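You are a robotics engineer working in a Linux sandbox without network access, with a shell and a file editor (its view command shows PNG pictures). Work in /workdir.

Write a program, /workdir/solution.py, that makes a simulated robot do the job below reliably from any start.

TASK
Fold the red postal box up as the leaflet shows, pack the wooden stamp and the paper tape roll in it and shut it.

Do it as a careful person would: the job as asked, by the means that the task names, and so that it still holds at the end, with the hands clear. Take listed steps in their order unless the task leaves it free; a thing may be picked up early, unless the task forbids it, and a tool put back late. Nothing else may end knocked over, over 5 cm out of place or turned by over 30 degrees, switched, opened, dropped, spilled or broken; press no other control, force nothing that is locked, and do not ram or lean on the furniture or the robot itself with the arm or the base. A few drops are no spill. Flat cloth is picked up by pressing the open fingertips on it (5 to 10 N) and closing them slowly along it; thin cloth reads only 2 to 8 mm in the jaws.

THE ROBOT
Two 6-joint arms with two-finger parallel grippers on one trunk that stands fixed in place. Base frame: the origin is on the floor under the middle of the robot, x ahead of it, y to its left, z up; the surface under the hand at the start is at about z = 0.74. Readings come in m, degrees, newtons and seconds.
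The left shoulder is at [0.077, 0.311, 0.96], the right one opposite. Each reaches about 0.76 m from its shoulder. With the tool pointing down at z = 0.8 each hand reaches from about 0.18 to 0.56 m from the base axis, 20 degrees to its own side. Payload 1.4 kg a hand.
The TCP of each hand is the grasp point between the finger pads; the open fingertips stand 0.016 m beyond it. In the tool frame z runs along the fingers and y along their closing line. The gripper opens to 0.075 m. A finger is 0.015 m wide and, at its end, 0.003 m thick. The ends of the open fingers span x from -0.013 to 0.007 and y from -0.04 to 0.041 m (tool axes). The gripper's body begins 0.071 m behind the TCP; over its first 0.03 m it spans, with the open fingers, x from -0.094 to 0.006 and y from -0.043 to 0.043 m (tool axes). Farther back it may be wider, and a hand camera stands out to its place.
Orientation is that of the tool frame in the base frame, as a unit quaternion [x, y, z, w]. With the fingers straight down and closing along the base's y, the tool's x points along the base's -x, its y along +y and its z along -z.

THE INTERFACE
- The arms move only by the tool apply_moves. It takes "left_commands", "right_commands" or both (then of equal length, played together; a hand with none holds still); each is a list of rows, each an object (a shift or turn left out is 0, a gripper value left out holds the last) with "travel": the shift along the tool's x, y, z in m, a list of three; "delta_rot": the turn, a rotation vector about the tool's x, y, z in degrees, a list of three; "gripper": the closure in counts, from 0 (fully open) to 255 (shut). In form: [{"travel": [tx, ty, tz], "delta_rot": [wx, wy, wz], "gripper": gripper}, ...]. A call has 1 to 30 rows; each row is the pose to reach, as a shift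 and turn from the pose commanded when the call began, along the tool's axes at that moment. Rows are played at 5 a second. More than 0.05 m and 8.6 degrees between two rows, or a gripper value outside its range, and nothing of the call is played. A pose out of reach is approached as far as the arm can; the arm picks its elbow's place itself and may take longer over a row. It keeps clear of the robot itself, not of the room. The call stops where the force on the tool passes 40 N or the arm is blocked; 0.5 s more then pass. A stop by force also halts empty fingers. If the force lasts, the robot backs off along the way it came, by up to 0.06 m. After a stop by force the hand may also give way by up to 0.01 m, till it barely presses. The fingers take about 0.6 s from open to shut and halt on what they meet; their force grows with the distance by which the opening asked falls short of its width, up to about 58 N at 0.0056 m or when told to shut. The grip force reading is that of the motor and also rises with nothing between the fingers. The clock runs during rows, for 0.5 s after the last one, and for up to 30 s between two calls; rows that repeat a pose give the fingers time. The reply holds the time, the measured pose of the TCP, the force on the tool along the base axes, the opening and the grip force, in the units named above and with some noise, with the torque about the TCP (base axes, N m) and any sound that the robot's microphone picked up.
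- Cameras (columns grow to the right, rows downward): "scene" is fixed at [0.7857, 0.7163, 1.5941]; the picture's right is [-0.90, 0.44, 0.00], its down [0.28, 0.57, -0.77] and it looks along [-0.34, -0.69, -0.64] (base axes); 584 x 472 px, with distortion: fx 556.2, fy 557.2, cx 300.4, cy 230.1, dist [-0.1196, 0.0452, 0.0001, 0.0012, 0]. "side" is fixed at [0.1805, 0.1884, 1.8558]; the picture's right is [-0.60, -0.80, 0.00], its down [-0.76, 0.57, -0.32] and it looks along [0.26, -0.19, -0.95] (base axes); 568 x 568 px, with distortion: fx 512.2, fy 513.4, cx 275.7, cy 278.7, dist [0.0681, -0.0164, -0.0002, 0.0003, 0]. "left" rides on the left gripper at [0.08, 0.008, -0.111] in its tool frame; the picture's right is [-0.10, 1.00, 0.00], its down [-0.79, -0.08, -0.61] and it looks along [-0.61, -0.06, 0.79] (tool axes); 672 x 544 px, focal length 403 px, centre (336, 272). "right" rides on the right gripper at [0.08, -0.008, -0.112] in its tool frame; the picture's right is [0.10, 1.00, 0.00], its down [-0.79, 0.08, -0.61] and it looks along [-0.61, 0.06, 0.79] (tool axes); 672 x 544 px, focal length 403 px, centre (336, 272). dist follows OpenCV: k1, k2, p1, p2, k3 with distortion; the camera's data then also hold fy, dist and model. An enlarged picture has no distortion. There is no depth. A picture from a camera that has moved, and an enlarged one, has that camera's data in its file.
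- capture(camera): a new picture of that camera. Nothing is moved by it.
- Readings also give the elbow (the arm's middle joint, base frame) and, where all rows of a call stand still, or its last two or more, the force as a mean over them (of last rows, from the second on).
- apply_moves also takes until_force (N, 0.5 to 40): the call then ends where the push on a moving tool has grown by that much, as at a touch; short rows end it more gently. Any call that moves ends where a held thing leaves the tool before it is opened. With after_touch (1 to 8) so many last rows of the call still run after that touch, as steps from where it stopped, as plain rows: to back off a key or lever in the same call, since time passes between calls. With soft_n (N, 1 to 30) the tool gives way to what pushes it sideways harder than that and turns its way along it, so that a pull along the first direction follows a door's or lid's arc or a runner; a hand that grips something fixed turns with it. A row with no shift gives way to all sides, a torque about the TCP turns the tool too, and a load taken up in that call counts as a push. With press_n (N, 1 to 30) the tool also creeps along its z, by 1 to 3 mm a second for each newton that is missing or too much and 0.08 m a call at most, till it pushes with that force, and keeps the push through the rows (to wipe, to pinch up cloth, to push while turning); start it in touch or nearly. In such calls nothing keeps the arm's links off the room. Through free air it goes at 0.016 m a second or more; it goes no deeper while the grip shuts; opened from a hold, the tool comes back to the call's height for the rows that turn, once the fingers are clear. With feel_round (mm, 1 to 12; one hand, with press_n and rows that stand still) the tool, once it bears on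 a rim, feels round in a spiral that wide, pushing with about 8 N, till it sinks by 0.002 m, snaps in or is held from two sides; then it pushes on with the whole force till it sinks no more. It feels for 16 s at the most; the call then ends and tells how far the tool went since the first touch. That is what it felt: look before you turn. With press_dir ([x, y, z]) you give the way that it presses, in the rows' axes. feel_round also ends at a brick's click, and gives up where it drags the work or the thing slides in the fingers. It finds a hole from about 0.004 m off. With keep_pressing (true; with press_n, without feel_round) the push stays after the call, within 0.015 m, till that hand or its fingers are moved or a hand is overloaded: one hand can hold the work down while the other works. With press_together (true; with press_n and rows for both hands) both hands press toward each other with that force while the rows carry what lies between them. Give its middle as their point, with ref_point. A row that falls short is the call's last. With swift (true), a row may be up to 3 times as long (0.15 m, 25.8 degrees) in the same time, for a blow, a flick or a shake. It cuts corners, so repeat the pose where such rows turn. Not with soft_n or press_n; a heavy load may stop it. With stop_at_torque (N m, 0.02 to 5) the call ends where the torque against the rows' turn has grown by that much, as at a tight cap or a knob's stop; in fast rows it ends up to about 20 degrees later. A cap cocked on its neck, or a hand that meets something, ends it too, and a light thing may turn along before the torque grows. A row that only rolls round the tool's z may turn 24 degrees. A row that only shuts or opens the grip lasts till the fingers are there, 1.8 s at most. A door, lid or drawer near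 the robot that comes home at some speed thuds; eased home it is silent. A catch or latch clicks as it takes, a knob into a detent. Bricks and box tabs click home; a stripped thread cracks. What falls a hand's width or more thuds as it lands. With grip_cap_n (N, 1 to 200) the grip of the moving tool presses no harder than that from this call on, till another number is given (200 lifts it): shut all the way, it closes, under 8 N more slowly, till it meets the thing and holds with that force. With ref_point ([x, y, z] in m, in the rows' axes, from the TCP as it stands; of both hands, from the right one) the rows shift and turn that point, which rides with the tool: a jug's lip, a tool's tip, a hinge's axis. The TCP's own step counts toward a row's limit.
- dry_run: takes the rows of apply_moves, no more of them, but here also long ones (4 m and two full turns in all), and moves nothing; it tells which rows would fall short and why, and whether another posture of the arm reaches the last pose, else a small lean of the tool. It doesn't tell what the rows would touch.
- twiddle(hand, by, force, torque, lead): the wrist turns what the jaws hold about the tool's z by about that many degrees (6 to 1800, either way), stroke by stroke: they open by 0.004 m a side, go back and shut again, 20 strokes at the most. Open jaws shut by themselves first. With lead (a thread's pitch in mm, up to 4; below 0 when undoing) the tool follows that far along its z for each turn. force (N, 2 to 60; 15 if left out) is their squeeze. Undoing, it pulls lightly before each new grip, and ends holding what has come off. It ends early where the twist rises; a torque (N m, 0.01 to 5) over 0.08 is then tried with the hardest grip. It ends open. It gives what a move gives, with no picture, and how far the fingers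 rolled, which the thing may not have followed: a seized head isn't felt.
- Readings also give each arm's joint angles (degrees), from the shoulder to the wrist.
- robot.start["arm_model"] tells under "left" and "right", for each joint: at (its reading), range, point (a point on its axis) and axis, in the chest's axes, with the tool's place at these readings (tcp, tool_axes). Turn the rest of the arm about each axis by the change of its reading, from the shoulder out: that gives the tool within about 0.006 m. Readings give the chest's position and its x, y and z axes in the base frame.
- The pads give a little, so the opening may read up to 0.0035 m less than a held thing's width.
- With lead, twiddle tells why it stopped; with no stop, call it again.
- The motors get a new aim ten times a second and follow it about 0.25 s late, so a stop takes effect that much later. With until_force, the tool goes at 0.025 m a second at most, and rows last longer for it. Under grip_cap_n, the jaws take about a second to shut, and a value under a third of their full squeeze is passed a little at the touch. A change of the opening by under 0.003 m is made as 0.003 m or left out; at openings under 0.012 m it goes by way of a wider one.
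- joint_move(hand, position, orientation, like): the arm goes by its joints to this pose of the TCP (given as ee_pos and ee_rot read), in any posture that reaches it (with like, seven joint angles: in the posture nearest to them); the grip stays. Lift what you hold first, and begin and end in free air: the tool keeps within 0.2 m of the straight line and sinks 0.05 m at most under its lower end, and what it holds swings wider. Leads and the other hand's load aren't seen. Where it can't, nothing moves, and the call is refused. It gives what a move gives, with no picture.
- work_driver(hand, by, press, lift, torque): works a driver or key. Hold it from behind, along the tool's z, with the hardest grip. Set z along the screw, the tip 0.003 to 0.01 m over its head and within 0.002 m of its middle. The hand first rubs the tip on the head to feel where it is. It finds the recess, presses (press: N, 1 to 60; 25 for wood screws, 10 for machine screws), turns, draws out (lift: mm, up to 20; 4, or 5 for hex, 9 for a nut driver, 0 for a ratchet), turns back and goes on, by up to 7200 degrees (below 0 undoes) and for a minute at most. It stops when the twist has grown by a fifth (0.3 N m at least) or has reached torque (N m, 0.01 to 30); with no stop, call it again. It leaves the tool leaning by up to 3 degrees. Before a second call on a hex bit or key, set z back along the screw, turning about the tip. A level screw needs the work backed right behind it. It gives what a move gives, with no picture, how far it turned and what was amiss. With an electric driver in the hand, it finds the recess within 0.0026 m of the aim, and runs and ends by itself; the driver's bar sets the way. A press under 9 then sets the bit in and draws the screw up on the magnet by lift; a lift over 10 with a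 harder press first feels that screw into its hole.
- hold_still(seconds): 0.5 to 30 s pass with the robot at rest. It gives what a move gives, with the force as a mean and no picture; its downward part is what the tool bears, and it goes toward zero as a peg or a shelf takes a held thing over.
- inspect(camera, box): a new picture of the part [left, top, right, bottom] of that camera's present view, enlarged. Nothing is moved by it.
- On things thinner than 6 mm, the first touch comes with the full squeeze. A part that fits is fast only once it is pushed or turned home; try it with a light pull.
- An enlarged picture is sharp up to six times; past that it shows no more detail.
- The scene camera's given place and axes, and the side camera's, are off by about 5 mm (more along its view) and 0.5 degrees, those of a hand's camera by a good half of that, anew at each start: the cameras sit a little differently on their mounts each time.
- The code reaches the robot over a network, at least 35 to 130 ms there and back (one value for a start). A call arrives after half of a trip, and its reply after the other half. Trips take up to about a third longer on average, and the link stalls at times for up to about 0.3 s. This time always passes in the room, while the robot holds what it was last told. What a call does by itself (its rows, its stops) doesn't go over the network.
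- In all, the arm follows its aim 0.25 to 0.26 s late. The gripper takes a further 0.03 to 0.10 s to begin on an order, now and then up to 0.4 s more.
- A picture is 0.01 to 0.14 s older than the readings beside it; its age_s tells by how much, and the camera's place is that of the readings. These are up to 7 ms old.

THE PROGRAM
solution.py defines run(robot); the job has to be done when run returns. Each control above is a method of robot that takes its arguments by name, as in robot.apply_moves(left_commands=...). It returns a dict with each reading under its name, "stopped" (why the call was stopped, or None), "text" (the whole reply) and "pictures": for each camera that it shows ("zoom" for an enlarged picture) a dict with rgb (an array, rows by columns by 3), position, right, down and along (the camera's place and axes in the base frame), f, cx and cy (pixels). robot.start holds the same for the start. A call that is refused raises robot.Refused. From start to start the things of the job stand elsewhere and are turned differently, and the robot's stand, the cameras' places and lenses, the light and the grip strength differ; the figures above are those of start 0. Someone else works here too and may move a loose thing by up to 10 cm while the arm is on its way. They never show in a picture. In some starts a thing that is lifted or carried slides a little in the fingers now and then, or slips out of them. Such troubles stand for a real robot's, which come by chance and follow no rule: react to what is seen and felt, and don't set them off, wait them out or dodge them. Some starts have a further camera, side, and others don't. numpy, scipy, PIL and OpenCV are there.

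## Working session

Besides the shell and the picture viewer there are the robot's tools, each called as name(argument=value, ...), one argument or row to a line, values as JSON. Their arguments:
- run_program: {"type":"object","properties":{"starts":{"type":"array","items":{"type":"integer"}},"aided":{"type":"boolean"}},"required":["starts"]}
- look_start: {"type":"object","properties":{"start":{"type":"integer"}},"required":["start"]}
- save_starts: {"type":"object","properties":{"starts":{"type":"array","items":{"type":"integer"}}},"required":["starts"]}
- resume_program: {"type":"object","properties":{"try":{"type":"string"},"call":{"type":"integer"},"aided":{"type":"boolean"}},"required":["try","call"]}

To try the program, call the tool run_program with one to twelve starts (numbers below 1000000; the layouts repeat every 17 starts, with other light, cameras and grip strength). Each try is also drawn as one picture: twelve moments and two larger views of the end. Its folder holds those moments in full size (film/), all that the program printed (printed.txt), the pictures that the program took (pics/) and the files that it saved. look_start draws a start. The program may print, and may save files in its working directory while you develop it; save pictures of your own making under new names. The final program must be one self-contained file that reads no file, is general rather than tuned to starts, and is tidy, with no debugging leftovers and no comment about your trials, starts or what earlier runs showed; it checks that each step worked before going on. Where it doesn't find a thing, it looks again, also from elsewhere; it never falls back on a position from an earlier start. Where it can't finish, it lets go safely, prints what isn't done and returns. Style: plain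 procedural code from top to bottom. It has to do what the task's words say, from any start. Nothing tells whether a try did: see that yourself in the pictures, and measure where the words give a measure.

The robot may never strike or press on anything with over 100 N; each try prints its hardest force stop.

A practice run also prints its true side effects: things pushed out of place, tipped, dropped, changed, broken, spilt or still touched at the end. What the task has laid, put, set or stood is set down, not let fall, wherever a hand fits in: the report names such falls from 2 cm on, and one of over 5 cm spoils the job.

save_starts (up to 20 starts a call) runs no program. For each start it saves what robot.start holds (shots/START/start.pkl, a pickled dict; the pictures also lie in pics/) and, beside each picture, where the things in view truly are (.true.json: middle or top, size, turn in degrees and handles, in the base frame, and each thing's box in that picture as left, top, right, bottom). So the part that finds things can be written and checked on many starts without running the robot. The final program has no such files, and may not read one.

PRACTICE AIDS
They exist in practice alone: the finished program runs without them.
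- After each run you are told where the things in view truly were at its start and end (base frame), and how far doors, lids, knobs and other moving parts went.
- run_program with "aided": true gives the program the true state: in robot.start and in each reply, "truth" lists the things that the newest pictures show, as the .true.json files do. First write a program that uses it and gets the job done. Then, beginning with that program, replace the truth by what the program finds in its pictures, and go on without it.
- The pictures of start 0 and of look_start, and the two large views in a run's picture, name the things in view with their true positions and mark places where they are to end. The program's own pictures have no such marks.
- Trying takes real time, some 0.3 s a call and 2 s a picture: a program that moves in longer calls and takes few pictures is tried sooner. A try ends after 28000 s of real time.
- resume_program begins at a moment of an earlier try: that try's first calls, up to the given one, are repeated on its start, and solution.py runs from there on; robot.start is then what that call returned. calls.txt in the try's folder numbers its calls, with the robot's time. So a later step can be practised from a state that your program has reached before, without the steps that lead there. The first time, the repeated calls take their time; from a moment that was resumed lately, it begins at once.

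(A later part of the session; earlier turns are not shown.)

```bash
cd /workdir; cat dev/seq.py dev/aided.py
```

```text
from ctl import *

OTHER = {"left": "right", "right": "left"}
BACK = [-1, 0, 0]


def tag(name, **angles):
    S["tag"] = name
    S.setdefault("angles", {}).update({k.replace("_", " "): v for k, v in angles.items()})


def heading(deg):
    return np.array([np.cos(np.radians(deg)), np.sin(np.radians(deg)), 0])


def ramp(force, start=(0, 0, 0), n=4, wait=0):
    return [np.array(start, float) + (np.array(force, float) - start) * max(0, i + 1 - wait) / n for i in range(n + wait)]


def raised(T, mm):
    return pose([0, 0, mm / 1000]) @ T


def press(h, T, force=22):
    move(**{h: [raised(T, 8), T]}, step=0.012, hold=1)
    move(**{h: T}, push={h: ramp([0, 0, -force], n=3)}, hold=3)


def unpress(h, up=70):
    T = goal(h)
    move(**{h: T}, hold=1, push={h: [0, 0, 0]})
    move(**{h: [raised(T, 10), raised(T, up)]})


def side(h):
    o, s = OTHER[h], SIGN[h]
    u, op = 0, 42
    inward = [0, -s, 0]
    tag(h + " side hold")
    H = B((u - 5, -s * 18, 2), lean(23, [0, s]), BACK)
    def P(v, z, t):
        return pad((u, s * v, z), lean(t, inward), BACK, inward, op)
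    swing(**{o: raised(H, 75), h: P(140, 70, 7)}, grips={o: 255, h: counts(op)})
    move(**{o: raised(H, 8), h: P(137, 6, 7)}, hold=1)
    move(**{o: H, h: P(136, 0, 7)}, hold=4, push={o: ramp([0, 0, -22]), h: ramp([0, 0, -6])})
    tag(h + " side lift")
    move(**{o: H, h: P(128, 0, 7)}, step=0.002, hold=4, push={o: ramp([0, s * 7, -22], [0, 0, -22], wait=4), h: ramp([0, -s * 15, -6], [0, 0, -6], wait=4)})
    log(where(o), where(h))
    angles = np.radians([10, 20, 30, 38, 38, 38])
    move(**{h: [P(81.6 + 46.8 * np.cos(a), 46.8 * np.sin(a), 7) for a in angles] + [P(135, 32, 12)]}, push={h: [[0, -s * f, z] for f, z in ((15, 3), (15, 3), (14, 2), (12, 1), (8, 0), (3, 0), (0, 0))]}, hold=1)
    log(tline(), where(h))
    move(**{o: H, h: [P(142, 8, 30), P(138, 1, 30)]}, step=0.015, push={o: [0, 0, -22]}, hold=1)
    move(**{o: H, h: P(128, 1, 30)}, step=0.0025, hold=2, push={o: ramp([0, s * 4, -22], [0, 0, -22], wait=2), h: [[0, 0, -2], [0, 0, -4]] + ramp([0, -s * 9, -4], [0, 0, -4])})
    log(tline(), where(h))
    tag(h + " side fold")
    def arc(a):
        t = np.interp(a, [60, 100, 140], [30, 25, 27])
        r, deep = np.interp(a, [60, 90], [46.8, 32]), np.interp(a, [5, 10, 60, 90], [3, 6, 12, 0])
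        c, tt = np.radians(a), np.radians(t)
        return P(81.6 + r * np.cos(c) + 1.4 * np.sin(c) - deep * np.sin(tt), 1.4 + r * np.sin(c) - 1.4 * np.cos(c) - deep * np.cos(tt), t)
    def force(a):
        c, along, across = np.radians(a), np.interp(a, [10, 30, 60], [8, 4, 0]), np.interp(a, [10, 40, 90, 135, 150], [3, 4, 5, 5, 14])
        return [0, -s * (along * np.cos(c) + across * np.sin(c)), across * np.cos(c) - along * np.sin(c)]
    angles = np.arange(5, 151, 5)
    move(**{h: [arc(a) for a in angles]}, push={h: [force(a) for a in angles]}, step=0.03, ang=8)
    log(tline(), where(h)); need(ang(h + ' side') > 100)
    call("hold_still", seconds=14)
    log(tline(), where(h))
    move(**{h: [arc(a) for a in range(140, 74, -13)] + [P(115, 75, 20)]}, step=0.03, ang=8)
    tag(h + " side off", **{h + "_side": 88})
    unpress(o)
    log(tline())


def on_panel(name, angles, tip, z, x):
    """Tool pose that rides on a panel; tip (mm), z and x are given as the panel lay in the flat blank."""
    return S["box"] @ panel_poses(angles)[name] @ tool(np.array([*tip, 1.4][:3]) / 1000, [*z, 0][:3], [*x, 0][:3])


def reaches(h, T, margin=4):
    q, miss = solve(h, T, SEED)
    lo, hi = ARM[h]["range"].T
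    m = np.radians(margin)
    return miss < 1e-4 and np.all((q > lo + m) & (q < hi - m)) and q[2] > 0.3


def backed(T, mm):
    return T @ pose([0, 0, -mm / 1000])


def wall_pose(h, u=20, angle=80):
    s = SIGN[h]
    return on_panel(h + " side", {h + " side": angle}, (u, s * 103), (0, -s), (-1, 0))


def finger_skin():
    """Points on one finger (m, tool frame), its pad in the plane y = 0."""
    pts = []
    for d in np.arange(0, 70, 1.5):
        far, thick = np.interp(d, [0, 26, 44, 69], [-6, -30, -46, -94]), np.interp(d, [0, 26, 44, 69], [2.2, 6.5, 15, 27])
        pts += [(x, y, 16 - d) for x in np.linspace(far, 6.5, 8 + int(d / 3)) for y in (0, thick)]
    return np.array(pts) / 1000


SKIN = finger_skin()


def touching(name, angles, T, opening=0, fingers=(1, -1), face=-1):
    """T, shifted along the panel's normal till the fingers just touch its outer (-1) or inner (1) face."""
    P = S["box"] @ panel_poses(angles)[name]
    pts = apply(inv(P) @ T, np.vstack([(SKIN + [0, opening / 2000, 0]) * [1, k, 1] for k in fingers]))
    depth = -face * (pts[inside(PANELS[name][3], pts[:, :2]), 2] - HALF)
    return pose(face * P[:3, 2] * (depth.max() + HALF)) @ T


def spot(name, angles, flat):
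    """Place (mm, box frame) of a point given as it lay in the flat blank."""
    return apply(panel_poses(angles)[name], np.array([*flat, 1.4][:3]) / 1000) * 1000


def ear(h, end):
    o, s = OTHER[h], SIGN[h]
    e = -1 if end == "front" else 1
    name = f"{h} {end} ear"
    tag(name)
    H = B((-35 * e, -s * 34, 2), lean(20, [0, s]), -heading(s * 15))
    def at(a, clear=0):
        angles = {h + " side": 88, name: a}
        ahead = np.array([-e * np.sin(np.radians(a)), -s * np.cos(np.radians(a)), 0])
        p = spot(name, angles, (e * 108, s * np.interp(a, [20, 90], [93, 112])))
        T = touching(name, angles, B(p, lean(22, ahead), -heading(s * 52)))
        return pose(-S["box"][:3, :3] @ ahead * clear / 1000) @ T
    swing(**{o: raised(H, 75), h: raised(at(-20, 14), 55)}, grips={o: 255, h: 255})
    move(**{o: raised(H, 8), h: at(-20, 10)}, hold=1)
    move(**{o: H}, hold=4, push={o: ramp([0, 0, -18])})
    for a0, a1, hold in ((-20, 90, 0), (97, 160, 12)):
        move(**{h: [at(a) for a in np.arange(a0, a1 + 1, 7)]}, hold=hold)
        log(a1, tline(), where(h))
    move(**{h: [at(a) for a in range(140, 79, -12)] + [at(80, 3), raised(at(80, 3), 40)]})
    tag(name + " off", **{name: 86})
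    unpress(o)
    log(tline())


def pitched(T, angle, hinge, slide=0):
    """T carried along as the box is tipped about a line across it at u = hinge (mm), nose down for angle > 0."""
    o, R = np.array([hinge / 1000, 0, HALF]), turn([0, -1, 0], angle)
    return S["box"] @ pose(o - R @ o + [slide / 1000, 0, 0], R) @ inv(S["box"]) @ T


def side_grips(u, pitch, angle=88):
    p = np.radians(pitch)
    return {h: on_panel(h + " side", {h + " side": angle}, (u, SIGN[h] * 102), (np.sin(p), -SIGN[h] * np.cos(p)), (-1, 0)) for h in HANDS}


def take_sides(G):
    swing(**{h: raised(G[h], 55) for h in HANDS}, grips={h: counts(40) for h in HANDS})
    move(**G, hold=2)
    move(**G, grips={h: 255 for h in HANDS}, hold=4)
    log(tline(), where("left"), where("right"))


def leave_sides():
    G = {h: goal(h) for h in HANDS}
    move(**G, grips={h: counts(30) for h in HANDS}, hold=3)
    move(**{h: raised(G[h], 55) for h in HANDS})


def tip_front(top=66, slide=45):
    tag("tip front")
    G = side_grips(45, -5)
    take_sides(G)
    for a0, a1 in ((0, 30), (30, top)):
        angles = np.linspace(a0, a1, 7)[1:]
        move(**{h: [pitched(G[h], a, -69.2, slide * (a / top) ** 2) for a in angles] for h in HANDS}, push={h: [0, 0, -2.5] for h in HANDS}, hold=3)
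        log(tline(), where("left"), where("right"))
    move(**{h: [pitched(G[h], a, -69.2, slide * (a / top) ** 2) for a in np.linspace(top, 0, 12)] for h in HANDS}, hold=2)
    tag("tip front off", front=31)
    leave_sides()
    log(tline())


def lag(h, push=None):
    return (tip_of(goal(h)) - tip_of(hand(h, push))) @ S["box"][:3, :3] * 1000


def follow(h, poses, forces, grips=None, chunk=5, gain=0.12, limit=5):
    """Push along a path, a few rows at a time, pushing harder where the tool trails."""
    extra = np.zeros(3)
    for i in range(0, len(poses), chunk):
        k = slice(i, i + chunk)
        move(**{h: poses[k]}, push={h: np.array(forces[k]) + extra}, grips=grips and {h: grips[k]}, step=0.05, ang=12)
        extra = np.clip(extra + gain * lag(h), -limit, limit)
        log(tline(), where(h), extra.round(1))


def skin(T, opening=0):
    """Points on both fingers of a tool at T, in the box's frame."""
    return apply(inv(S["box"]) @ T, np.vstack([(SKIN + [0, opening / 2000, 0]) * [1, k, 1] for k in (1, -1)]))


def bent_to(name, angles, T):
    """Angle to which fingers at T, on the panel's outer face, have folded it."""
    parent, origin, axis, outline = PANELS[name]
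    pts = apply(inv(panel_poses(angles)[parent]), skin(T)) - origin
    out = np.cross([0, 0, 1], axis)
    r = np.hypot(pts @ out, pts[:, 2])
    flat = origin + np.outer(r, out) + np.outer(pts @ axis, axis)
    on = inside(outline, flat[:, :2]) & (r > 0.006)
    return np.degrees(np.arctan2(pts[on, 2], pts[on] @ out) + HALF / r[on]).max() if on.any() else 0.0


def steer(h, name, at, tangent, a, top, force, lead=16, most=12):
    """Push a panel round its crease, aiming only a little ahead of where the finger has got to."""
    extra = np.zeros(3)
    trail = []
    box, pinned = S["box"], tip_of(hand(OTHER[h]))
    for _ in range(int((top - a) / lead * 2) + 5):
        aim = min(a + lead, top)
        push = force * tangent((a + aim) / 2)
        move(**{h: [at((a + aim) / 2), at(aim)]}, push={h: push + extra}, step=0.05, ang=12)
        S["box"] = pose((tip_of(hand(OTHER[h])) - pinned) * [1, 1, 0]) @ box
        a = aim if S.get("offline") else max(a - 10, bent_to(name, {}, hand(h, push)))
        behind, t = lag(h, push), tangent(a)
        force = np.clip(force + 0.2 * behind @ t, 1, most)
        extra = np.clip(extra + 0.15 * (behind - t * (behind @ t)), -3, 3)
        trail.append(f"{a:.0f}/{force:.1f}:" + f"{ang(name.replace(' ', ' lid ').replace('flap', 'lid flap')):.0f}")
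        if a > top - 5:
            break
    log(*trail, where(h), tline(), S['box'][:2, 3] - box[:2, 3])
    return a


def roll_over(h, rest=31):
    o, s = OTHER[h], SIGN[h]
    tag("front up")
    H = B((42, -s * 36, 2), lean(20, [0, s]), -heading(s * 10))
    v = s * 42
    def far_tip(u, z, t, op):
        R = turn([0, -1, 0], t) @ frame(lean(14, [0, -s]), [0, s, 0])
        return pad((u, v, z + 1.5), R[:, 2], R[:, 0], [-1, 0, 0], op)
    def rising(a):
        t, deep = np.interp(a, [30, 60, 90], [5, 15, 20]), np.interp(a, [40, 80], [12, 22])
        c, tt = np.radians(a), np.radians(t)
        e = spot("inner", dict(front=a, top=3, inner=3), (-168.4, 0, 0))
        return far_tip(e[0] + deep * np.sin(tt) - 3.5, e[2] - deep * np.cos(tt), t, 0)
    def over(b, c, op):
        p = spot("inner", dict(front=90, top=b, inner=c), (-145, 0, 0))
        return far_tip(p[0] - 2.2 * (b + c < 90), p[2], np.interp(b + c, [0, 95, 125], [20, 14, 0]), op)
    start = pose(S["box"][:3, :3] @ [-0.008, 0, 0]) @ rising(rest)
    swing(**{o: raised(H, 75), h: raised(start, 60)}, grips={o: 255, h: 255})
    move(**{o: raised(H, 8), h: start}, hold=1)
    move(**{o: H}, hold=4, push={o: ramp([0, 0, -22])})
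    A = np.linspace(rest, 90, 10)
    follow(h, [rising(a) for a in A], [3 * np.array([np.sin(np.radians(a)), 0, np.cos(np.radians(a))]) for a in A])
    tag("front over", front=90)
    Bs = np.linspace(12, 84, 9)
    ops = np.interp(Bs, [12, 40], [10, 58])
    follow(h, [over(b, 10, op) for b, op in zip(Bs, ops)], [6.5 * np.array([np.cos(np.radians(b + 10)), 0, -np.sin(np.radians(b + 10))]) for b in Bs], [counts(op) for op in ops], chunk=3)
    tag("front down", top=90)
    ops = np.array([52, 46, 40, 34, 31])
    follow(h, [over(86, 12, op) for op in ops], [[f, 0, -9] for f in (0, 0, 1, 2, 3)], [counts(op) for op in ops])
    Cs = np.linspace(20, 62, 6)
    ops = 11 + 22 * np.cos(np.radians(Cs))
    follow(h, [over(90, c, op) for c, op in zip(Cs, ops)], [np.array([6, 0, -3 - 8 * np.cos(np.radians(c))]) for c in Cs], [counts(op) for op in ops], chunk=3, limit=3)
    need(ang("inner wall") > 35)
    tag("front bite", inner=70)
    move(**{h: far_tip(-57, 11, 0, 0)}, step=0.004, grips={h: counts(27)}, push={h: [3, 0, -3]}, hold=4)
    E = far_tip(-65.8, 11, 0, 0)
    move(**{h: E}, step=0.004, grips={h: 255}, push={h: [4, 0, 0]}, hold=8)
    log(tline(), where(h))
    tag("front click", inner=90)
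    move(**{h: E}, push={h: [1, 0, 0]}, grips={h: 255}, hold=3, grip_cap_n=10)
    unpress(o, 80)
    T = B((-63, -s * 58, 50), lean(18, [0, s]), BACK)
    move(**{o: [raised(T, 35), raised(T, 6)]}, hold=1)
    for f in (10, 20, 30):
        move(**{o: T}, push={o: [0, 0, -f]}, hold=5)
    move(**{h: goal(h)}, grips={h: counts(28)}, hold=4, grip_cap_n=200)
    unpress(o, 40)
    move(**{h: raised(goal(h), 80)}, hold=1)
    log(tline())


def carry(to):
    tag("carry")
    G = side_grips(10, 5)
    take_sides(G)
    D = to @ inv(S["box"])
    move(**{h: D @ G[h] for h in HANDS}, step=0.012, ang=3, hold=3)
    S["box"] = to
    log(tline(), where("left"), where("right"))
    leave_sides()


def back_ear(h):
    o, s = OTHER[h], SIGN[h]
    name = h + " back ear"
    tag(name)
    H = B((-25, -s * 33, 2), lean(18, [0, s]), -heading(-s * 5))
    def at(a, clear=0):
        angles = {h + " side": 89, name: a}
        ahead = np.array([-np.sin(np.radians(a)), -s * np.cos(np.radians(a)), 0])
        p = spot(name, angles, (104, s * 108))
        T = touching(name, angles, B(p, lean(14, [0.6, -s]), -heading(s * 10)))
        return pose(-S["box"][:3, :3] @ ahead * clear / 1000) @ T
    swing(**{o: raised(H, 75), h: raised(at(-15, 14), 45)}, grips={o: 255, h: 255})
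    move(**{o: raised(H, 8), h: at(-15, 10)}, hold=1)
    move(**{o: H}, hold=4, push={o: ramp([0, 0, -18])})
    for a0, a1, hold in ((-15, 90, 0), (97, 160, 12)):
        move(**{h: [at(a) for a in np.arange(a0, a1 + 1, 7)]}, hold=hold)
        log(a1, tline(), where(h))
    move(**{h: [at(a) for a in range(140, 79, -12)] + [at(78, 3), raised(at(78, 3), 40)]})
    tag(name + " off", **{name: 86})
    unpress(o)
    log(tline())


def tip_back(top=72, slide=-65):
    tag("tip back")
    G = side_grips(42, 42)
    take_sides(G)
    def at(h, a):
        return pitched(G[h], -a, 69.2, slide * (a / top) ** 2)
    move(**{h: [at(h, a) for a in np.linspace(0, top, 13)[1:]] for h in HANDS}, push={h: [0, 0, -2] for h in HANDS}, hold=12)
    log(tline(), where("left"), where("right"))
    move(**{h: [at(h, a) for a in np.linspace(top, 0, 12)] for h in HANDS}, hold=2)
    tag("tip back off", back=35)
    leave_sides()
    log(tline())


def lid_holder(o, u, rise):
    """Pose of a fingertip on the lid when the lid and back wall are raised by so many degrees."""
    s = SIGN[o]
    p = spot("lid", dict(back=rise), (u, s * 22, 2.8))
    return B(p - [0, 0, 0.8], lean(27, [0.65, -s]), -heading(s * (50 if u > 190 else -5)))


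def lid_panel(h, name, rise, top, rest=0):
    """Fold the flap or a wing: the other hand presses the lid down over this hand's finger, which then swings the panel over."""
    o, s = OTHER[h], SIGN[h]
    tag(name)
    is_flap = name == "flap"
    def edge(a):
        return (np.interp(a, [40, 90], [274, 281]), s * np.interp(a, [40, 90, 130], [62.7, 60.6, 55]), 0) if is_flap else (185, s * 116, 0)
    hold_at = 198 if is_flap else 185
    def at(a, back=0, out=0):
        angles = {"back": back, name: a}
        if is_flap:
            R = frame(lean(np.interp(a, [0, 90, 150], [52, 50, 40]), [0.35, -s]), BACK)
        else:
            R = frame(lean(np.interp(a, [20, 60, 100, 140], [48, 34, 27, 29]), [0.3, -s]), BACK)
        deep = np.interp(a, [40, 70, 120, 160], [22, 20, 13, 10] if is_flap else [21, 17, 14, 10])
        upper = np.sign(R[2, 1]) * (2.2 + deep / 6)
        c = spot(name, angles, edge(a)) - R @ [6.5, upper, 16 - deep]
        T = in_box(pose(c / 1000, R))
        if a > 100:
            T = touching(name, angles, T)
        return pose(S["box"][:3, :3] @ [0, s * out / 1000, 0]) @ T
    def tangent(a):
        c = np.radians(a)
        return np.array([-np.sin(c), 0, np.cos(c)]) if is_flap else np.array([0, -s * np.sin(c), np.cos(c)])
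    first, low = (44, 9) if is_flap else (32, 15)
    first = max(first, rest - 18)
    wedge = at(first)
    wedge = raised(wedge, max(0, 3.5 - 1000 * skin(wedge)[:, 2].min()))
    aside = pose(S["box"][:3, :3] @ [0, s * 0.035, 0.004]) @ wedge
    swing(**{o: raised(lid_holder(o, hold_at, rise), 45), h: pose(S["box"][:3, :3] @ [0, s * 0.03, 0.06]) @ aside}, grips={o: 255, h: 255})
    move(**{o: [raised(lid_holder(o, hold_at, rise), 5)] + [lid_holder(o, hold_at, b) for b in np.linspace(rise, low, 5)], h: [aside] * 6}, hold=1)
    move(**{h: wedge}, step=0.01, hold=2)
    log(tline(), where(o), where(h))
    S["angles"]["back"] = 0
    tag(name + " fold")
    move(**{o: lid_holder(o, hold_at, 0), h: wedge}, step=0.008, hold=3, push={o: [0, s * 2.5, -3], h: ramp([0, -s * 2.5, 2])})
    move(**{o: lid_holder(o, hold_at, 0), h: wedge}, push={o: ramp([1 + 2 * is_flap, s * 2, -20], [0, s * 2.5, -3]), h: ramp(4 * tangent(first) + [0, -s * 2, 0], [0, -s * 2.5, 2])}, hold=4)
    log(tline(), where(o), where(h))
    steer(h, name, at, tangent, first, top, 7 if is_flap else 5.5)
    call("hold_still", seconds=3 if is_flap else 8)
    log(tline(), where(h))
    out = 55 if is_flap else 74
    move(**{h: [at(a) for a in range(top - 10, out, -14)] + [backed(at(out), 50)]})
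    tag(name + " off", **{name: 90})
    move(**{o: goal(o)}, push={o: [0, 0, 0]}, hold=1)
    move(**{o: [lid_holder(o, hold_at, b) for b in np.linspace(0, rise + 8, 6)] + [raised(lid_holder(o, hold_at, rise + 8), 50)]})
    log(tline())


def shut(rise, h="left", flap=68):
    """One finger hooks the lid and lays it over; its mate then tucks the flap in, with the other hand as a stop behind the box."""
    o, s = OTHER[h], SIGN[h]
    tag("shut up")
    v = 40
    H = B((-66, -s * 66, 50), lean(27, [0.25, s]), heading(s * 145))
    def creases(a):
        lid = np.interp(a, [25, 100, 180], [0, 10, 90])
        return dict(back=a - lid, lid=lid)
    def fork(p, tilt, side, op):
        R = turn([0, -1, 0], tilt) @ frame(lean(side, [0, -s]), [0, s, 0])
        return pad(p - 6.5 * R[:, 0], R[:, 2], R[:, 0], [-1, 0, 0], op)
    def hook(a, op=74):
        tilt, side = np.interp(a, [25, 60, 100, 155], [2, -3, -6, 2]), np.interp(a, [60, 120, 155], [46, 36, 28])
        if a < 96:
            deep = np.interp(a, [25, 60], [16, 24])
            return fork(spot("lid", creases(a), (245, s * np.interp(a, [25, 96], [22, v]), 0)) + deep * np.array([np.sin(np.radians(tilt)), -s * 0.5, -1]), tilt, side, op)
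        return fork(spot("lid", creases(a), (np.interp(a, [96, 155], [221, 208]), s * (v - 12), 0)), tilt, side, op)
    def tangent(a):
        c = np.radians(a)
        return np.array([-np.sin(c), 0, np.cos(c)])
    def tuck(a, f):
        on_lid, on_flap = spot("lid", creases(a), (208, s * (v - 12), 0)), spot("flap", dict(creases(a), flap=f), (269, s * (v - 12), 0))
        d = on_lid - on_flap
        return fork(on_lid, np.degrees(np.arctan2(d[2], d[0])), 28, np.linalg.norm(d)), counts(np.linalg.norm(d))
    start = pose(S["box"][:3, :3] @ [0.012, 0, 0]) @ hook(rise)
    swing(**{o: raised(H, 50), h: raised(start, 75)}, grips={o: 255, h: counts(74)})
    move(**{o: raised(H, 6), h: start}, hold=1)
    move(**{o: H}, hold=4, push={o: ramp([1, 0, -12])})
    log(tline(), where(o), where(h))
    for a0, a1 in ((rise, 60), (60, 100), (100, 130), (130, 156)):
        A = np.linspace(a0, a1, 9)[1:]
        tag(f"shut {a1}", **creases(a1))
        move(**{h: [hook(a) for a in A]}, push={h: [1.5 * tangent(a) for a in A]}, hold=1)
        log(a1, tline(), where(h), where(o)); need(a1 > 100 or not ang('back wall') < 45)
    tag("shut stop")
    unpress(o, 30)
    log(tline(), where(h))
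    R = turn([0, 1, 0], 8) @ frame(lean(42, [0, s]), [0, -s, 0])
    stop = B((86, s * 50, 5), R[:, 2], R[:, 0])
    def shifted(T, *mm):
        return pose(S["box"][:3, :3] @ np.array(mm) / 1000) @ T
    move(**{o: [shifted(goal(o), 0, -s * 90, 10), shifted(stop, 18, -s * 200, 60), shifted(stop, 18, -s * 60, 15), shifted(stop, 12, 0, 10), raised(stop, 5)]}, step=0.03)
    move(**{o: stop}, push={o: ramp([0, 0, -12])}, hold=4)
    log(tline(), where(h), where(o))
    tag("shut tuck")
    def fork_to(rows, force, hold=2):
        rows = [tuck(a, f) for a, f in rows]
        move(**{h: [T for T, _ in rows]}, grips={h: [g for _, g in rows]}, push={h: force}, hold=hold)
        log(force, tline(), where(h), lag(h, np.array(force, float)).round(1))
    fork_to([(157, f) for f in np.linspace(flap - 14, flap + 10, 4)], [1, 0, -1.5])
    fork_to([(157, f) for f in np.linspace(flap + 10, 104, 4)], [3, 0, -1.5])
    tag("shut in", flap=99, **creases(166))
    fork_to([(a, 104 - (a - 157) / 2) for a in np.linspace(157, 167, 5)], [3, 0, -3])
    for down in (4.5, 6, 7.5):
        if lag(h)[2] > -0.5:
            break
        fork_to([(167, 99)], [3, 0, -down])
    tag("shut down", flap=85, **creases(180))
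    T, closure = tuck(167, 99)
    parts = np.linspace(0, 1, 7)[1:]
    move(**{h: [blend(T, hook(168), t) for t in parts]}, grips={h: closure + (counts(74) - closure) * np.minimum(1, parts + 0.15)}, push={h: ramp([0.5, 0, -3.5], [3, 0, -4], 6)}, hold=2)
    log(tline(), where(h), where(o))
    move(**{h: [hook(a) for a in np.linspace(168, 181, 6)]}, push={h: ramp([0, 0, -12], [0, 0, -4], 6)}, hold=10)
    log(tline(), where(h), where(o))
    unpress(h, 150)
    unpress(o, 100)
    log(tline())


def place(x, y, yaw=0):
    return pose([x, y, TABLE], turn([0, 0, 1], yaw))


def outward(h, p):
    return unit((np.asarray(p, float) - ARM[h]["point"][0]) * [1, 1, 0])


def drag(to):
    """Slide the flat blank to this place under the open fingertips of one hand."""
    tag("drag")
    h = "left" if S["box"][1, 3] + to[1, 3] > 0 else "right"
    D = to @ inv(S["box"])
    p = apply(S["box"], [-0.015, SIGN[h] * 0.02, 0.003])
    out = turn([0, 0, 1], -yaw_of(D) / 2) @ outward(h, (p + apply(D, p)) / 2)
    G = next(T for T in (tool(p, lean(t, out), -out) for t in (8, 16, 24, 32, 40)) if reaches(h, T) and reaches(h, D @ T) and reaches(h, raised(T, 60)))
    swing(**{h: raised(G, 60), OTHER[h]: park_pose(OTHER[h])}, grips={h: counts(70)})
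    move(**{h: raised(G, 6)}, hold=1)
    move(**{h: G}, push={h: ramp([0, 0, -7])}, hold=3)
    way = unit(apply(D, p) - p) @ S["box"][:3, :3]
    move(**{h: D @ G}, step=0.01, ang=2.5, push={h: 1.5 * way + [0, 0, -7]}, hold=2)
    log(tline(), where(h))
    force = 1.5 * way
    for _ in range(3):
        behind = lag(h) * [1, 1, 0]
        if np.linalg.norm(behind) < 4:
            break
        force = np.clip(force + 0.15 * behind, -7, 7)
        move(**{h: D @ G}, push={h: force + [0, 0, -7]}, hold=2)
        log(tline(), where(h))
    S["aim"][h] = joints(h)
    S["box"] = to
    unpress(h, 60)


def yaw_of(T):
    return np.degrees(np.arctan2(T[1, 0], T[0, 0]))


def shift_thing(h, at, grips, to, over):
    """Take a thing that lies at this place with the jaws along one of these level directions, and set it down at another."""
    tag("take")
    out = outward(h, at)
    options = [(t + abs(np.degrees(np.arcsin(np.clip(y @ out, -1, 1)))) * 0.15 + width * 0.5, t, np.cross(y, [0, 0, 1]) * np.sign(np.cross(y, [0, 0, 1]) @ out), width)
               for y, width in grips for t in (0, 12, 24, 36)]
    for _, t, ahead, width in sorted(options, key=lambda o: o[0]):
        turned = outward(h, to)
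        G = tool(np.r_[at[:2], TABLE + 0.005] + (0.01 * np.tan(np.radians(t)) - 0.003) * ahead, lean(t, ahead), -ahead)
        P = tool(np.r_[to[:2], to[2] + 0.005] + (0.01 * np.tan(np.radians(t)) - 0.003) * turned, lean(t, turned), -turned)
        if all(reaches(h, T) for T in (G, raised(G, 70), P, raised(P, 70))):
            break
    else:
        raise Failed("out of reach")
    swing(**{h: raised(G, 70), OTHER[h]: park_pose(OTHER[h])}, grips={h: 0})
    picture(h)
    move(**{h: G}, hold=2)
    move(**{h: G}, grips={h: 255}, hold=6, grip_cap_n=12)
    log(t, width, where(h), S["r"][h + "_grip_force"])
    held = S["r"][h + "_opening"] * 1000
    need(abs(held - width) < 7, "grip")
    tag("set down")
    S["holding"] = True
    high = raised(P, over)
    move(**{h: [raised(G, 12), raised(blend(G, P, 0.15), 12), blend(raised(G, over), high, 0.3), high]}, hold=1)
    move(**{h: [raised(P, 8), P]}, step=0.012, hold=1)
    move(**{h: P}, push={h: [0, 0, -2.5]}, hold=2)
    S["holding"] = False
    log(where(h))
    move(**{h: P}, grips={h: counts(min(75, width + 16))}, push={h: [0, 0, -1]}, hold=3, grip_cap_n=200)
    move(**{h: raised(P, 80)})
from seq import *
import time
def thing(name):
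    t=truth()[name]; G=S['gauge']
    return apply(G,[*t['centre'][:2],TABLE]), t['yaw']+yaw_of(G)
def grips_of(name,yaw,h,at):
    if name=='wooden stamp': return [(heading(yaw),54),(heading(yaw+90),42)]
    return [(np.cross([0,0,1],outward(h,at)),44)]
def outline_gap(T,p):
    L=apply(inv(T),p)[:2]
    if any(inside(PANELS[n][3],L[None])[0] for n in NAMES): return 0
    return np.linalg.norm(RIM[:,1:3]-L,axis=1).min()
def look(name):
    tag('look')
    swing(**{h:look_pose(h) for h in HANDS},grips={h:0 for h in HANDS},hold=2)
    for h in HANDS: picture(h)
    S['box']=true_box(); S['stage']=name
    log('LOOK',name,tline(),'t',S['r']['clock'],round(time.time()-S['t0']))
    pickle.dump(dict(name=name,told=dict(S['told']),box=S['box'],pics={h:PICS[h] for h in HANDS},cams={h:hand(h)@mount(h) for h in HANDS},truth=truth(),gauge=S['gauge']),open(f"look_{S['n']:03d}.pkl",'wb'))
PICS={}
def picture(h,_p=picture):
    PICS[h]=_p(h); return PICS[h]
THINGS={'wooden stamp':34,'paper tape roll':22}
def prepare():
    setup(); S['box']=true_box(); S['told']={}
    swing(left=park_pose('left'),right=park_pose('right'))
    shot(w=0.35)
    survey(); S['gauge']=np.eye(4); S['gauge']=S['box']@inv(true_box()); log('gauge',(S['box'][:2,3]-truth()['red postal box']['centre'][:2])*1000,yaw_of(S['gauge']))
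    S['edge']=apply(S['box'],np.c_[RIM[:,1:3],0*RIM[:,0]])[:,0].min()+0.01
    to=place(np.clip(S['edge']+0.135,0.368,0.41),0)
    shot(w=0.35)
    path=[blend(S['box'],to,t) for t in np.linspace(0,1,6)]
    for name,r in THINGS.items():
        at,yaw=thing(name)
        def free(p): return min(outline_gap(T,p) for T in path)>(r+30)/1000
        if not free(at):
            h='left' if at[1]>S['box'][1,3] else 'right'
            spot=min((np.array([x,SIGN[h]*y,TABLE]) for x in (0.33,0.37,0.41) for y in np.arange(0.22,0.42,0.02) if free([x,SIGN[h]*(y-0.015),TABLE])),key=lambda p:np.linalg.norm(p-at))
            log('aside',name,at,spot)
            shift_thing(h,at,grips_of(name,yaw,h,at),spot,14); swing(**{h:park_pose(h)})
    D=inv(to)@S['box']
    if np.abs(D[:2,3]).max()>0.01 or abs(yaw_of(D))>4:
        drag(to); swing(left=park_pose('left'),right=park_pose('right')); shot(w=0.35); S['box']=true_box(); log(tline())
        survey(slice(0,None,2)); S['gauge']=np.eye(4); S['gauge']=S['box']@inv(true_box()); log('gauge',(S['box'][:2,3]-truth()['red postal box']['centre'][:2])*1000,yaw_of(S['gauge']))
    look('flat')
def pack():
    shot(w=0.35)
    for name,v in (('wooden stamp',0.032),('paper tape roll',-0.034)):
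        shot(w=0.35); at,yaw=thing(name); h='left' if at[1]>0 else 'right'
        shift_thing(h,at,grips_of(name,yaw,h,at),apply(S['box'],[0.005,v,0.003]),58); look(name)
        log(truth().get(name))
def told(n): return S['told'].get(n,0)
STEPS=[('prepare',prepare),
 ('right side',lambda:side('right')),('left side',lambda:side('left')),
 ('right front ear',lambda:ear('right','front')),('left front ear',lambda:ear('left','front')),
 ('tip front',tip_front),('roll',lambda:(roll_over('right',told('front wall')),need('click' in S['heard'],'no click'))),
 ('carry',lambda:carry(place(0.33,0))),('right back ear',lambda:back_ear('right')),('left back ear',lambda:back_ear('left')),
 ('tip back',tip_back),('flap',lambda:lid_panel('right','flap',26,122)),
 ('right wing',lambda:lid_panel('right','right wing',26,156)),('left wing',lambda:lid_panel('left','left wing',26,156)),
 ('carry2',lambda:carry(place(np.clip(S['edge']+0.072,0.337,0.355),0))),('pack',pack),('shut',lambda:shut(25))]
def chain(robot,first='prepare',last='shut',resume=None):
    begin(robot,resume); S['t0']=time.time()
    names=[n for n,_ in STEPS]
    try:
        for n,f in STEPS[names.index(first):names.index(last)+1]:
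            log('STEP',n); f()
            if n not in('prepare','pack'): look(n)
    except Failed as e:
        log('FAILED',str(e)[:100]); shot(w=0.2)
    snap()
```

```bash
cd /workdir; cat lg.sh ll.sh last.sh top.py sheet.py; ls runs | tail -12; cat runs/050_start17/log.txt | cut -c1-220
```

```text
#!/bin/bash
# lg.sh run pattern [width]
for d in /workdir/runs/$1_*; do echo "== ${d##*/}"; grep -E "$2" $d/log.txt | sed 's/  */ /g; s/\[ /[/g; s/ \]/]/g' | cut -c1-${3:-200}; done
#!/bin/bash
d=$(ls -d /workdir/runs/* | tail -1); echo $d; cat $d/log.txt | sed 's/  */ /g; s/\[ /[/g; s/ \]/]/g' | cut -c1-${1:-300}
#!/bin/bash
# last.sh cols width [pattern]
d=$(ls -d /workdir/runs/* | tail -1); echo $d; cat $d/log.txt
python3 /workdir/sheet.py /workdir/pics/a.png ${1:-3} ${2:-450} $(ls $d/pics/*${3:-zoom}.png)
import sys; sys.path.insert(0,'dev')
from ctl import *
def top(pic,z=0.74,mm=2.4,x0=0.0,x1=0.9,y0=-0.5,y1=0.5):
    xs=np.arange(x1,x0,-mm/1000); ys=np.arange(y1,y0,-mm/1000)
    P=np.stack([*np.meshgrid(xs,ys,indexing='ij'),np.full((len(xs),len(ys)),z)],-1)
    im=sample(pic['rgb'],project(pic,apply(inv(camera_pose(pic)),P)))[...,::-1].copy()
    for x in np.arange(0.1,0.9,0.1): cv2.line(im,(0,int((x1-x)/mm*1000)),(8,int((x1-x)/mm*1000)),(0,255,255),2)
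    return im
if __name__=='__main__':
    ims=[]
    for n in (14,1,3,7,11,8,16,12,5,4,9,15):
        st=pickle.load(open(f'shots/{n}/start.pkl','rb'))
        im=top(st['pictures']['side']); cv2.putText(im,str(n),(10,20),0,0.7,(0,255,255),2); ims.append(im)
    cv2.imwrite('pics/a.png',np.vstack([np.hstack(ims[i:i+4]) for i in range(0,12,4)]))
import sys,glob
from PIL import Image, ImageDraw
# sheet.py out cols width files...
out,cols,w=sys.argv[1],int(sys.argv[2]),int(sys.argv[3]); fs=sys.argv[4:]
ims=[Image.open(f).convert('RGB') for f in fs]
h=max(int(m.size[1]*w/m.size[0]) for m in ims)
W=Image.new('RGB',(w*min(cols,len(ims)),h*((len(ims)+cols-1)//cols)))
for i,(m,f) in enumerate(zip(ims,fs)):
    m=m.resize((w,int(m.size[1]*w/m.size[0])),Image.LANCZOS); ImageDraw.Draw(m).text((3,3),f.split('/')[-1][:-4],fill=(255,255,0),stroke_width=1,stroke_fill=(0,0,0)); W.paste(m,((i%cols)*w,(i//cols)*h))
W.save(out)
047_start0
048_start0
049_start1
049_start2
049_start3
049_start4
050_start12
050_start14
050_start16
050_start17
050_start4
050_start5
[0] STEP prepare
[18] left friction [0.2  0.77 0.6  0.56 0.56 0.38] 8
[35] right friction [0.13 0.7  0.55 0.65 0.6  0.43] 7
[36] cal rms [0.87 1.22 0.67 0.17 0.12 0.16] max [2.19 2.24 1.4  0.26 0.23 0.32] 16
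[36] gauge [-6.5975 -3.7423] -0.2989
[37] aside wooden stamp [0.3684 0.1803 0.74  ] [0.37 0.22 0.74]
[41] 0 42 l tip [-39.  192.6   6.4] lag [2.7 0.  1.4] F [ 2.4 -0.4 -2.5] op 0.048 0
[44] l tip [-43.9 232.7  11.2] lag [1.3 0.  6.2] F [-0.8  0.2  9.7] op 0.0414
[51] box=0.384,-0.007,-7,t0 r tip [-25.4 -11.6   1.6] lag [ 3.2 -3.6 -1.4] F [ 0.8 -3.6  8. ] op 0.0696
[52] box=0.382,-0.005,-8,t0 r tip [-27.5  -9.3   1.3] lag [ 1.1 -1.3 -1.7] F [ 1.4 -3.9  6.8] op 0.0699
[56] 
[64] left friction [0.29 0.72 0.44 0.44 0.54 0.58] 4
[73] right friction [0.19 0.76 0.7  0.26 0.55 0.32] 4
[74] cal rms [1.02 1.16 0.59 0.16 0.13 0.16] max [2.33 2.23 1.38 0.23 0.26 0.37] 24
[74] gauge [-6.6531 -3.7393] 0.5378
[77] LOOK flat  t 129.5 194
[77] STEP right side
[81] l tip [-10.   19.7  -1.6] lag [-5.   1.7 -3.6] F [ 2.1  7.7 24.2] op 0.0 r tip [  -0.8 -100.2    1.7] lag [-0.8  7.  -0.8] F [ -0.1 -13.4   6.7] op 0.0429
[82] Rside=11 r tip [   2.3 -115.7   36.5] lag [ 2.3 -1.2  0.2] F [ 1.4  0.7 -0.4] op 0.042
[84] STOPPED stopped in row 6 (right hand): the force on the tool passed its limit at 40 N (the reading
[84] FAILED stopped in row 6 (right hand): the force on the tool passed its limit at 40 N (the readings are from
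```

```bash
cd /workdir; cat dev/off.py; cat chk.py; cat e10.py; cat e11.py
```

```text
"""Offline kinematic check of the sequence: reach, joint limits, clearances, drawings."""
import json, glob, pickle, sys
import rig, ctl
from ctl import *
from scipy.spatial import cKDTree, ConvexHull

def prism(prof, y0, y1):
    return np.array([(x, y, z) for (x, z), a, b in zip(prof, y0, y1) for y in (a, b)], float)

def cyl(a, b, r):
    a, b = np.array(a, float), np.array(b, float)
    d = unit(b - a); e = unit(np.cross(d, [0.3, 0.5, 0.81])); f = np.cross(d, e)
    return np.array([p + r * (np.cos(t) * e + np.sin(t) * f) for p in (a, b) for t in np.arange(10) * np.pi / 5])

def cuboid(lo, hi):
    return np.array([(x, y, z) for x in (lo[0], hi[0]) for y in (lo[1], hi[1]) for z in (lo[2], hi[2])], float)

def surface(V, d):
    H = ConvexHull(V); out = []
    for s in H.simplices:
        a, b, c = V[s]; n = int(max(np.linalg.norm(b - a), np.linalg.norm(c - a), np.linalg.norm(c - b)) / d) + 1
        out += [a + (b - a) * i / n + (c - a) * j / n for i in range(n + 1) for j in range(n + 1 - i)]
    out = np.array(out); _, k = np.unique((out / d * 1.5).round(), axis=0, return_index=True)
    return np.vstack([out[k], V])

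FINGER = [prism([(6.5, 16), (-6, 16), (-30, -10), (6.5, -10)], [0] * 4, [2.2, 2.2, 6.5, 6.5]),
          prism([(6.5, -10), (-30, -10), (-46, -28), (6.5, -28)], [0] * 4, [6.5, 6.5, 15, 15]),
          prism([(6.5, -28), (-46, -28), (-94, -53), (-94, -62), (6.5, -62)], [0] * 5, [15, 15, 27, 27, 27])]
BODY = [cuboid((-94, -43, -86), (6, 43, -62)), cyl((-44, 0, -86), (-44, 0, -166), 29), cuboid((-15, -6, -124), (90, 6, -112)), cuboid((76, -20, -135), (108, 20, -104))]
FS, BS = np.vstack([surface(V, 4) for V in FINGER]), np.vstack([surface(V, 7) for V in BODY])

def hand_parts(T, grip):
    o = 37.5 * (1 - grip / 255)
    return [apply(T, (V * [1, s, 1] + [0, s * o, 0]) / 1000) for V in FINGER for s in (1, -1)] + [apply(T, V / 1000) for V in BODY]

def hand_points(T, grip):
    o = 37.5 * (1 - grip / 255)
    return apply(T, np.vstack([FS + [0, o, 0], FS * [1, -1, 1] - [0, o, 0]]) / 1000), apply(T, BS / 1000)

def links(h, q):
    F, p, a = forward(h, q)
    s = np.sign((p[4] - p[3]) @ a[4])
    return [(p[1], p[2], 0.04), (p[2], p[3], 0.037), (p[3], p[4] + s * a[4] * 0.01, 0.036), (p[4] - s * a[4] * 0.06, p[4] + s * a[4] * 0.04, 0.034)]

def link_spheres(h, q):
    return np.array([[*(a + (b - a) * t), r] for a, b, r in links(h, q) for t in np.linspace(0, 1, int(np.linalg.norm(b - a) / 0.015) + 2)])

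def gap(qs, grips):
    P = {h: np.vstack(hand_points(forward(h, qs[h])[0], grips[h]))[::2] for h in HANDS}
    L = {h: link_spheres(h, qs[h]) for h in HANDS}
    t = {h: cKDTree(P[h]) for h in HANDS}
    d = t['left'].query(P['right'][::2])[0].min()
    for h, o in (HANDS, HANDS[::-1]): d = min(d, (t[h].query(L[o][:, :3])[0] - L[o][:, 3]).min())
    a, b = L['left'], L['right']
    return min(d, (np.linalg.norm(a[:, None, :3] - b[None, :, :3], axis=2) - a[:, None, 3] - b[None, :, 3]).min())

def bench_gap(P, r=0):
    lo, hi = np.array([-0.16, -0.42, 0.79]), np.array([0.16, 0.42, 0.85])
    d = np.maximum(lo - P, P - hi)
    return (np.where(d.max(1) > 0, np.linalg.norm(np.maximum(d, 0), axis=1), d.max(1)) - r).min()

def panel_gaps(P, angles):
    out = {}
    for n, T in panel_poses(angles).items():
        L = apply(inv(S['box'] @ T), P); poly = PANELS[n][3]
        lo, hi = np.r_[poly.min(0), 0], np.r_[poly.max(0), 2 * HALF]
        L = L[(np.maximum(lo - L, L - hi).max(1) < 0.02)]
        if not len(L): continue
        a, b = poly, np.roll(poly, -1, 0)
        t = np.clip(((L[:, None, :2] - a) * (b - a)).sum(2) / ((b - a) ** 2).sum(1), 0, 1)
        e = np.linalg.norm(L[:, None, :2] - a - t[..., None] * (b - a), axis=2).min(1)
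        ins = inside(poly, L[:, :2])
        dz = np.abs(L[:, 2] - HALF) - HALF
        d = np.where(ins, dz, np.hypot(e, np.maximum(dz, 0)))
        up, dn = ins & (L[:, 2] > HALF) & (L[:, 2] < 0.006), ins & (L[:, 2] < HALF) & (L[:, 2] > -0.003)
        out[n] = d.min()
    return out

REC = []

def offline_drive(paths, grips=None, lead=1.0, push={}, at={}, **kw):
    n = max(len(p) for p in paths.values())
    for i in range(n):
        for h, p in paths.items():
            q = S['aim'][h] = p[min(i, len(p) - 1)]
            f = np.asarray(push.get(h, np.zeros(3)), float) @ S['box'][:3, :3].T
            f = f[min(i, len(f) - 1)] if f.ndim == 2 else f
            S['sent'][h] = q + yield_to(h, q, f, at.get(h, TIP))
        for h, g in (grips or {}).items(): S['grip'][h] = int(g[min(i, len(g) - 1)] if np.ndim(g) else g)
        REC.append(dict(tag=S.get('tag'), call=S['n'], q=dict(S['aim']), sent=dict(S['sent']), grip=dict(S['grip']), box=S['box'].copy(), angles=dict(S.get('angles', {})), last=i == n - 1))
    S['n'] += 1
    return {}

def start(n, box=None):
    st = pickle.load(open(f'/workdir/shots/{n}/start.pkl', 'rb')); load_arms(st)
    th = {}
    for f in glob.glob(f'/workdir/shots/{n}/pics/*.true.json'):
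        for t in json.load(open(f))['things']: th[t['name']] = t
    S.clear(); REC.clear()
    S.update(r=dict(st, truth=list(th.values())), n=0, grip={h: 0 for h in HANDS}, offline=True, misses=[], angles={}, aim={h: SEED for h in HANDS})
    setup(); S['box'] = true_box() if box is None else pose([box[0], box[1], TABLE], turn([0, 0, 1], box[2]))
    S['aim'] = {h: solve(h, park_pose(h), SEED)[0] for h in HANDS}; S['sent'] = dict(S['aim'])

def patch(*mods):
    for m in (ctl, rig) + mods:
        m.drive = offline_drive
        m.log = lambda *a: S['misses'].append((S.get('tag'), a[2] if isinstance(a[1], str) else a[1])) if a and a[0] == 'MISS' else None
        m.hand = lambda h, push=None: ctl.goal(h); m.joints = lambda h: S['aim'][h]
        m.call = m.shot = m.picture = lambda *a, **k: {}
        m.need = lambda *a: None; m.where = lambda h: ''; m.snap = lambda: None

def report(panels=False, every=2):
    tags = {}
    for k, r in enumerate(REC):
        if k % every and not r['last']: continue
        t = tags.setdefault(r['tag'], dict(arm=9, sent=9, bench=9, table=9, lim=(99, ''), rows=0, pan={}))
        t['rows'] += every
        t['arm'] = min(t['arm'], gap(r['q'], r['grip'])); t['sent'] = min(t['sent'], gap(r['sent'], r['grip']))
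        for h in HANDS:
            lo, hi = ARM[h]['range'].T
            for q in (r['q'][h], r['sent'][h]):
                m = np.degrees(np.minimum(q - lo, hi - q)) - [0, 0, 15, 0, 0, 0]
                t['lim'] = min(t['lim'], (m.min(), f'{h[0]}{m.argmin() + 1}'))
                f, b = hand_points(forward(h, q)[0], r['grip'][h]); L = link_spheres(h, q)
                t['bench'] = min(t['bench'], bench_gap(np.vstack([f, b])), bench_gap(L[6:, :3], L[6:, 3]))
            f, b = hand_points(forward(h, r['q'][h])[0], r['grip'][h]); L = link_spheres(h, r['q'][h])
            t['table'] = min(t['table'], b[:, 2].min() - TABLE, (L[:, 2] - L[:, 3]).min() - TABLE)
            if panels:
                S['box'] = r['box']
                for n, d in panel_gaps(np.vstack([f, b]), r['angles']).items():
                    key = h[0] + ':' + n; t['pan'][key] = min(t['pan'].get(key, 9), d)
    for tag, t in tags.items():
        t['miss'] = max([m for g, m in S['misses'] if g == tag], default=0)
    return tags

def line(t):
    return f"miss {t['miss']*1000:3.0f} lim {t['lim'][0]:3.0f}{t['lim'][1]} arm {t['arm']*1000:3.0f}/{t['sent']*1000:3.0f} bench {t['bench']*1000:3.0f} table {t['table']*1000:3.0f} " + ' '.join(f'{k}={v*1000:.0f}' for k, v in t['pan'].items() if v < 0.005)

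def render(r, az, el, size=400, span=0.5, centre=(20, 0, 70)):
    d = np.array([np.cos(np.radians(el)) * np.cos(np.radians(az)), np.cos(np.radians(el)) * np.sin(np.radians(az)), np.sin(np.radians(el))])
    rt = np.array([-np.sin(np.radians(az)), np.cos(np.radians(az)), 0]); up = np.cross(d, rt)
    M = np.array([rt, -up, d]) @ r['box'][:3, :3].T; c = apply(r['box'], np.array(centre) / 1000)
    im = np.full((size, size, 3), 235, np.uint8); zb = np.full((size, size), -9.0)
    solids = [(cuboid((0, -0.42, 0.79), (0.16, 0.42, 0.85)), (90, 90, 90))]
    for n, T in panel_poses(r['angles']).items():
        solids.append((apply(r['box'] @ T, [(*p, z) for p in PANELS[n][3] for z in (0, 2 * HALF)]), (70, 70, 230)))
    for h, col in (('left', (200, 150, 90)), ('right', (100, 190, 100))):
        solids += [(V, col) for V in hand_parts(forward(h, r['q'][h])[0], r['grip'][h])] + [(cyl(a, b, rad), col) for a, b, rad in links(h, r['q'][h])]
    Y, X = np.mgrid[:size, :size]
    for V, col in solids:
        C = (V - c) @ M.T; H = ConvexHull(C)
        for s, e in zip(H.simplices, H.equations):
            if e[2] < 1e-3: continue
            p = C[s, :2] / span * size + size / 2
            x0, y0 = np.clip(p.min(0).astype(int), 0, size); x1, y1 = np.clip(p.max(0).astype(int) + 2, 0, size)
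            if x1 <= x0 or y1 <= y0: continue
            m = np.zeros((y1 - y0, x1 - x0), np.uint8); cv2.fillConvexPoly(m, ((p - [x0, y0]) * 8).astype(np.int32), 1, 8, 3)
            z = np.clip(-(e[0] * (X[y0:y1, x0:x1] - size / 2) * span / size + e[1] * (Y[y0:y1, x0:x1] - size / 2) * span / size + e[3]) / e[2], C[s, 2].min(), C[s, 2].max())
            m = (m > 0) & (z > zb[y0:y1, x0:x1]); zb[y0:y1, x0:x1][m] = z[m]
            im[y0:y1, x0:x1][m] = np.array(col) * (0.55 + 0.45 * (e[:3] @ unit([0.4, -0.6, 0.7])))
    cv2.putText(im, f"{r['tag']} {r['call']}", (3, 14), 0, 0.45, (0, 0, 0), 1)
    return im

def sheet(recs, views, cols, **kw):
    ims = [render(r, *v, **kw) for r in recs for v in views]
    ims += [ims[0] * 0] * (-len(ims) % cols)
    cv2.imwrite('/workdir/pics/a.png', np.vstack([np.hstack(ims[i:i + cols]) for i in range(0, len(ims), cols)]))
import sys; sys.path.insert(0,'dev')
import off, seq
from off import *
patch(seq)
def run(n,f,box=None,panels=False):
    start(n,box); f(); return report(panels)
def table(f,ns=range(17)):
    for n in ns:
        t=run(n,f); worst={k:min(v[k] for v in t.values()) for k in ('arm','sent','bench','table','lim')}; worst['miss']=max(v['miss'] for v in t.values()); worst['pan']={}
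        print(n,S['box'][:2,3].round(2),line(worst),[k for k,v in t.items() if v['miss'] or v['lim'][0]<2 or v['sent']<0.01 or v['bench']<0.008])
from chk import *
import sys
steps={'side':lambda:(seq.side('right'),seq.side('left')),'ear':lambda:(seq.ear('right','front'),seq.ear('left','front')),'tipf':seq.tip_front,'roll':lambda:seq.roll_over('right'),
 'bear':lambda:(seq.back_ear('right'),seq.back_ear('left')),'tipb':seq.tip_back,'flap':lambda:seq.lid_panel('right','flap',26,134),'wing':lambda:(seq.lid_panel('right','right wing',26,156),seq.lid_panel('left','left wing',26,156)),'shut':lambda:seq.shut(25)}
def one(name,box):
    start(0,box); steps[name](); t=report(False,every=4)
    w={k:min(v[k] for v in t.values()) for k in ('sent','bench','lim')}; m=max(v['miss'] for v in t.values())
    f=''
    if m>0.001: f+=f'M{m*1000:.0f}'
    if w['lim'][0]<1: f+=f"L{w['lim'][0]:.0f}{w['lim'][1]}"
    if w['sent']<0.008: f+=f"A{w['sent']*1000:.0f}"
    if w['bench']<0.008: f+=f"B{w['bench']*1000:.0f}"
    return f or '.'
if __name__=='__main__':
  front=sys.argv[1]=='f'
  names=['side','ear','tipf','roll'] if front else ['bear','tipb','flap','wing','shut']
  P=[(x,0,0) for x in ((.345,.355,.375,.41,.43) if front else (.31,.325,.34,.355,.37))]
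  x=.365 if front else .335
  P+=[(x,y,a) for y,a in ((.05,0),(-.05,0),(0,15),(0,-15),(-.05,-22),(0,-25),(.05,-22),(-.05,15),(.05,15))]
  for b in P: print(b,*[f'{n}:{one(n,b)}' for n in names],flush=True)
from chk import *
from seq import *
for n in range(17):
    start(n); b=S['box'].copy(); edge=apply(b,np.c_[RIM[:,1:3],0*RIM[:,0]])[:,0].min()+0.01
    th=truth(); 
    seq.drag(place(np.clip(edge+0.135,0.368,0.41),0))
    for name,v in (('wooden stamp',0.032),('paper tape roll',-0.034)):
        if name not in th: continue
        at=np.array(th[name]['centre']); h='left' if v>0 else 'right'; y=th[name]['yaw']
        S['r']=dict(S['r'],**{h+'_opening':0.044})
        seq.shift_thing(h,at,[(heading(y),54),(heading(y+90),42)] if v>0 else [(np.cross([0,0,1],outward(h,at)),44)],np.array([0.345,v,0.743]),58)
        seq.swing(**{h:park_pose(h)})
    seq.tag('look'); seq.swing(**{h:look_pose(h) for h in HANDS})
    t=report(False,4); print(n,round(edge,3),*[f"| {k} m{v['miss']*1000:.0f} l{v['lim'][0]:.0f}{v['lim'][1]} a{v['sent']*1000:.0f} b{v['bench']*1000:.0f}" for k,v in t.items()])
```

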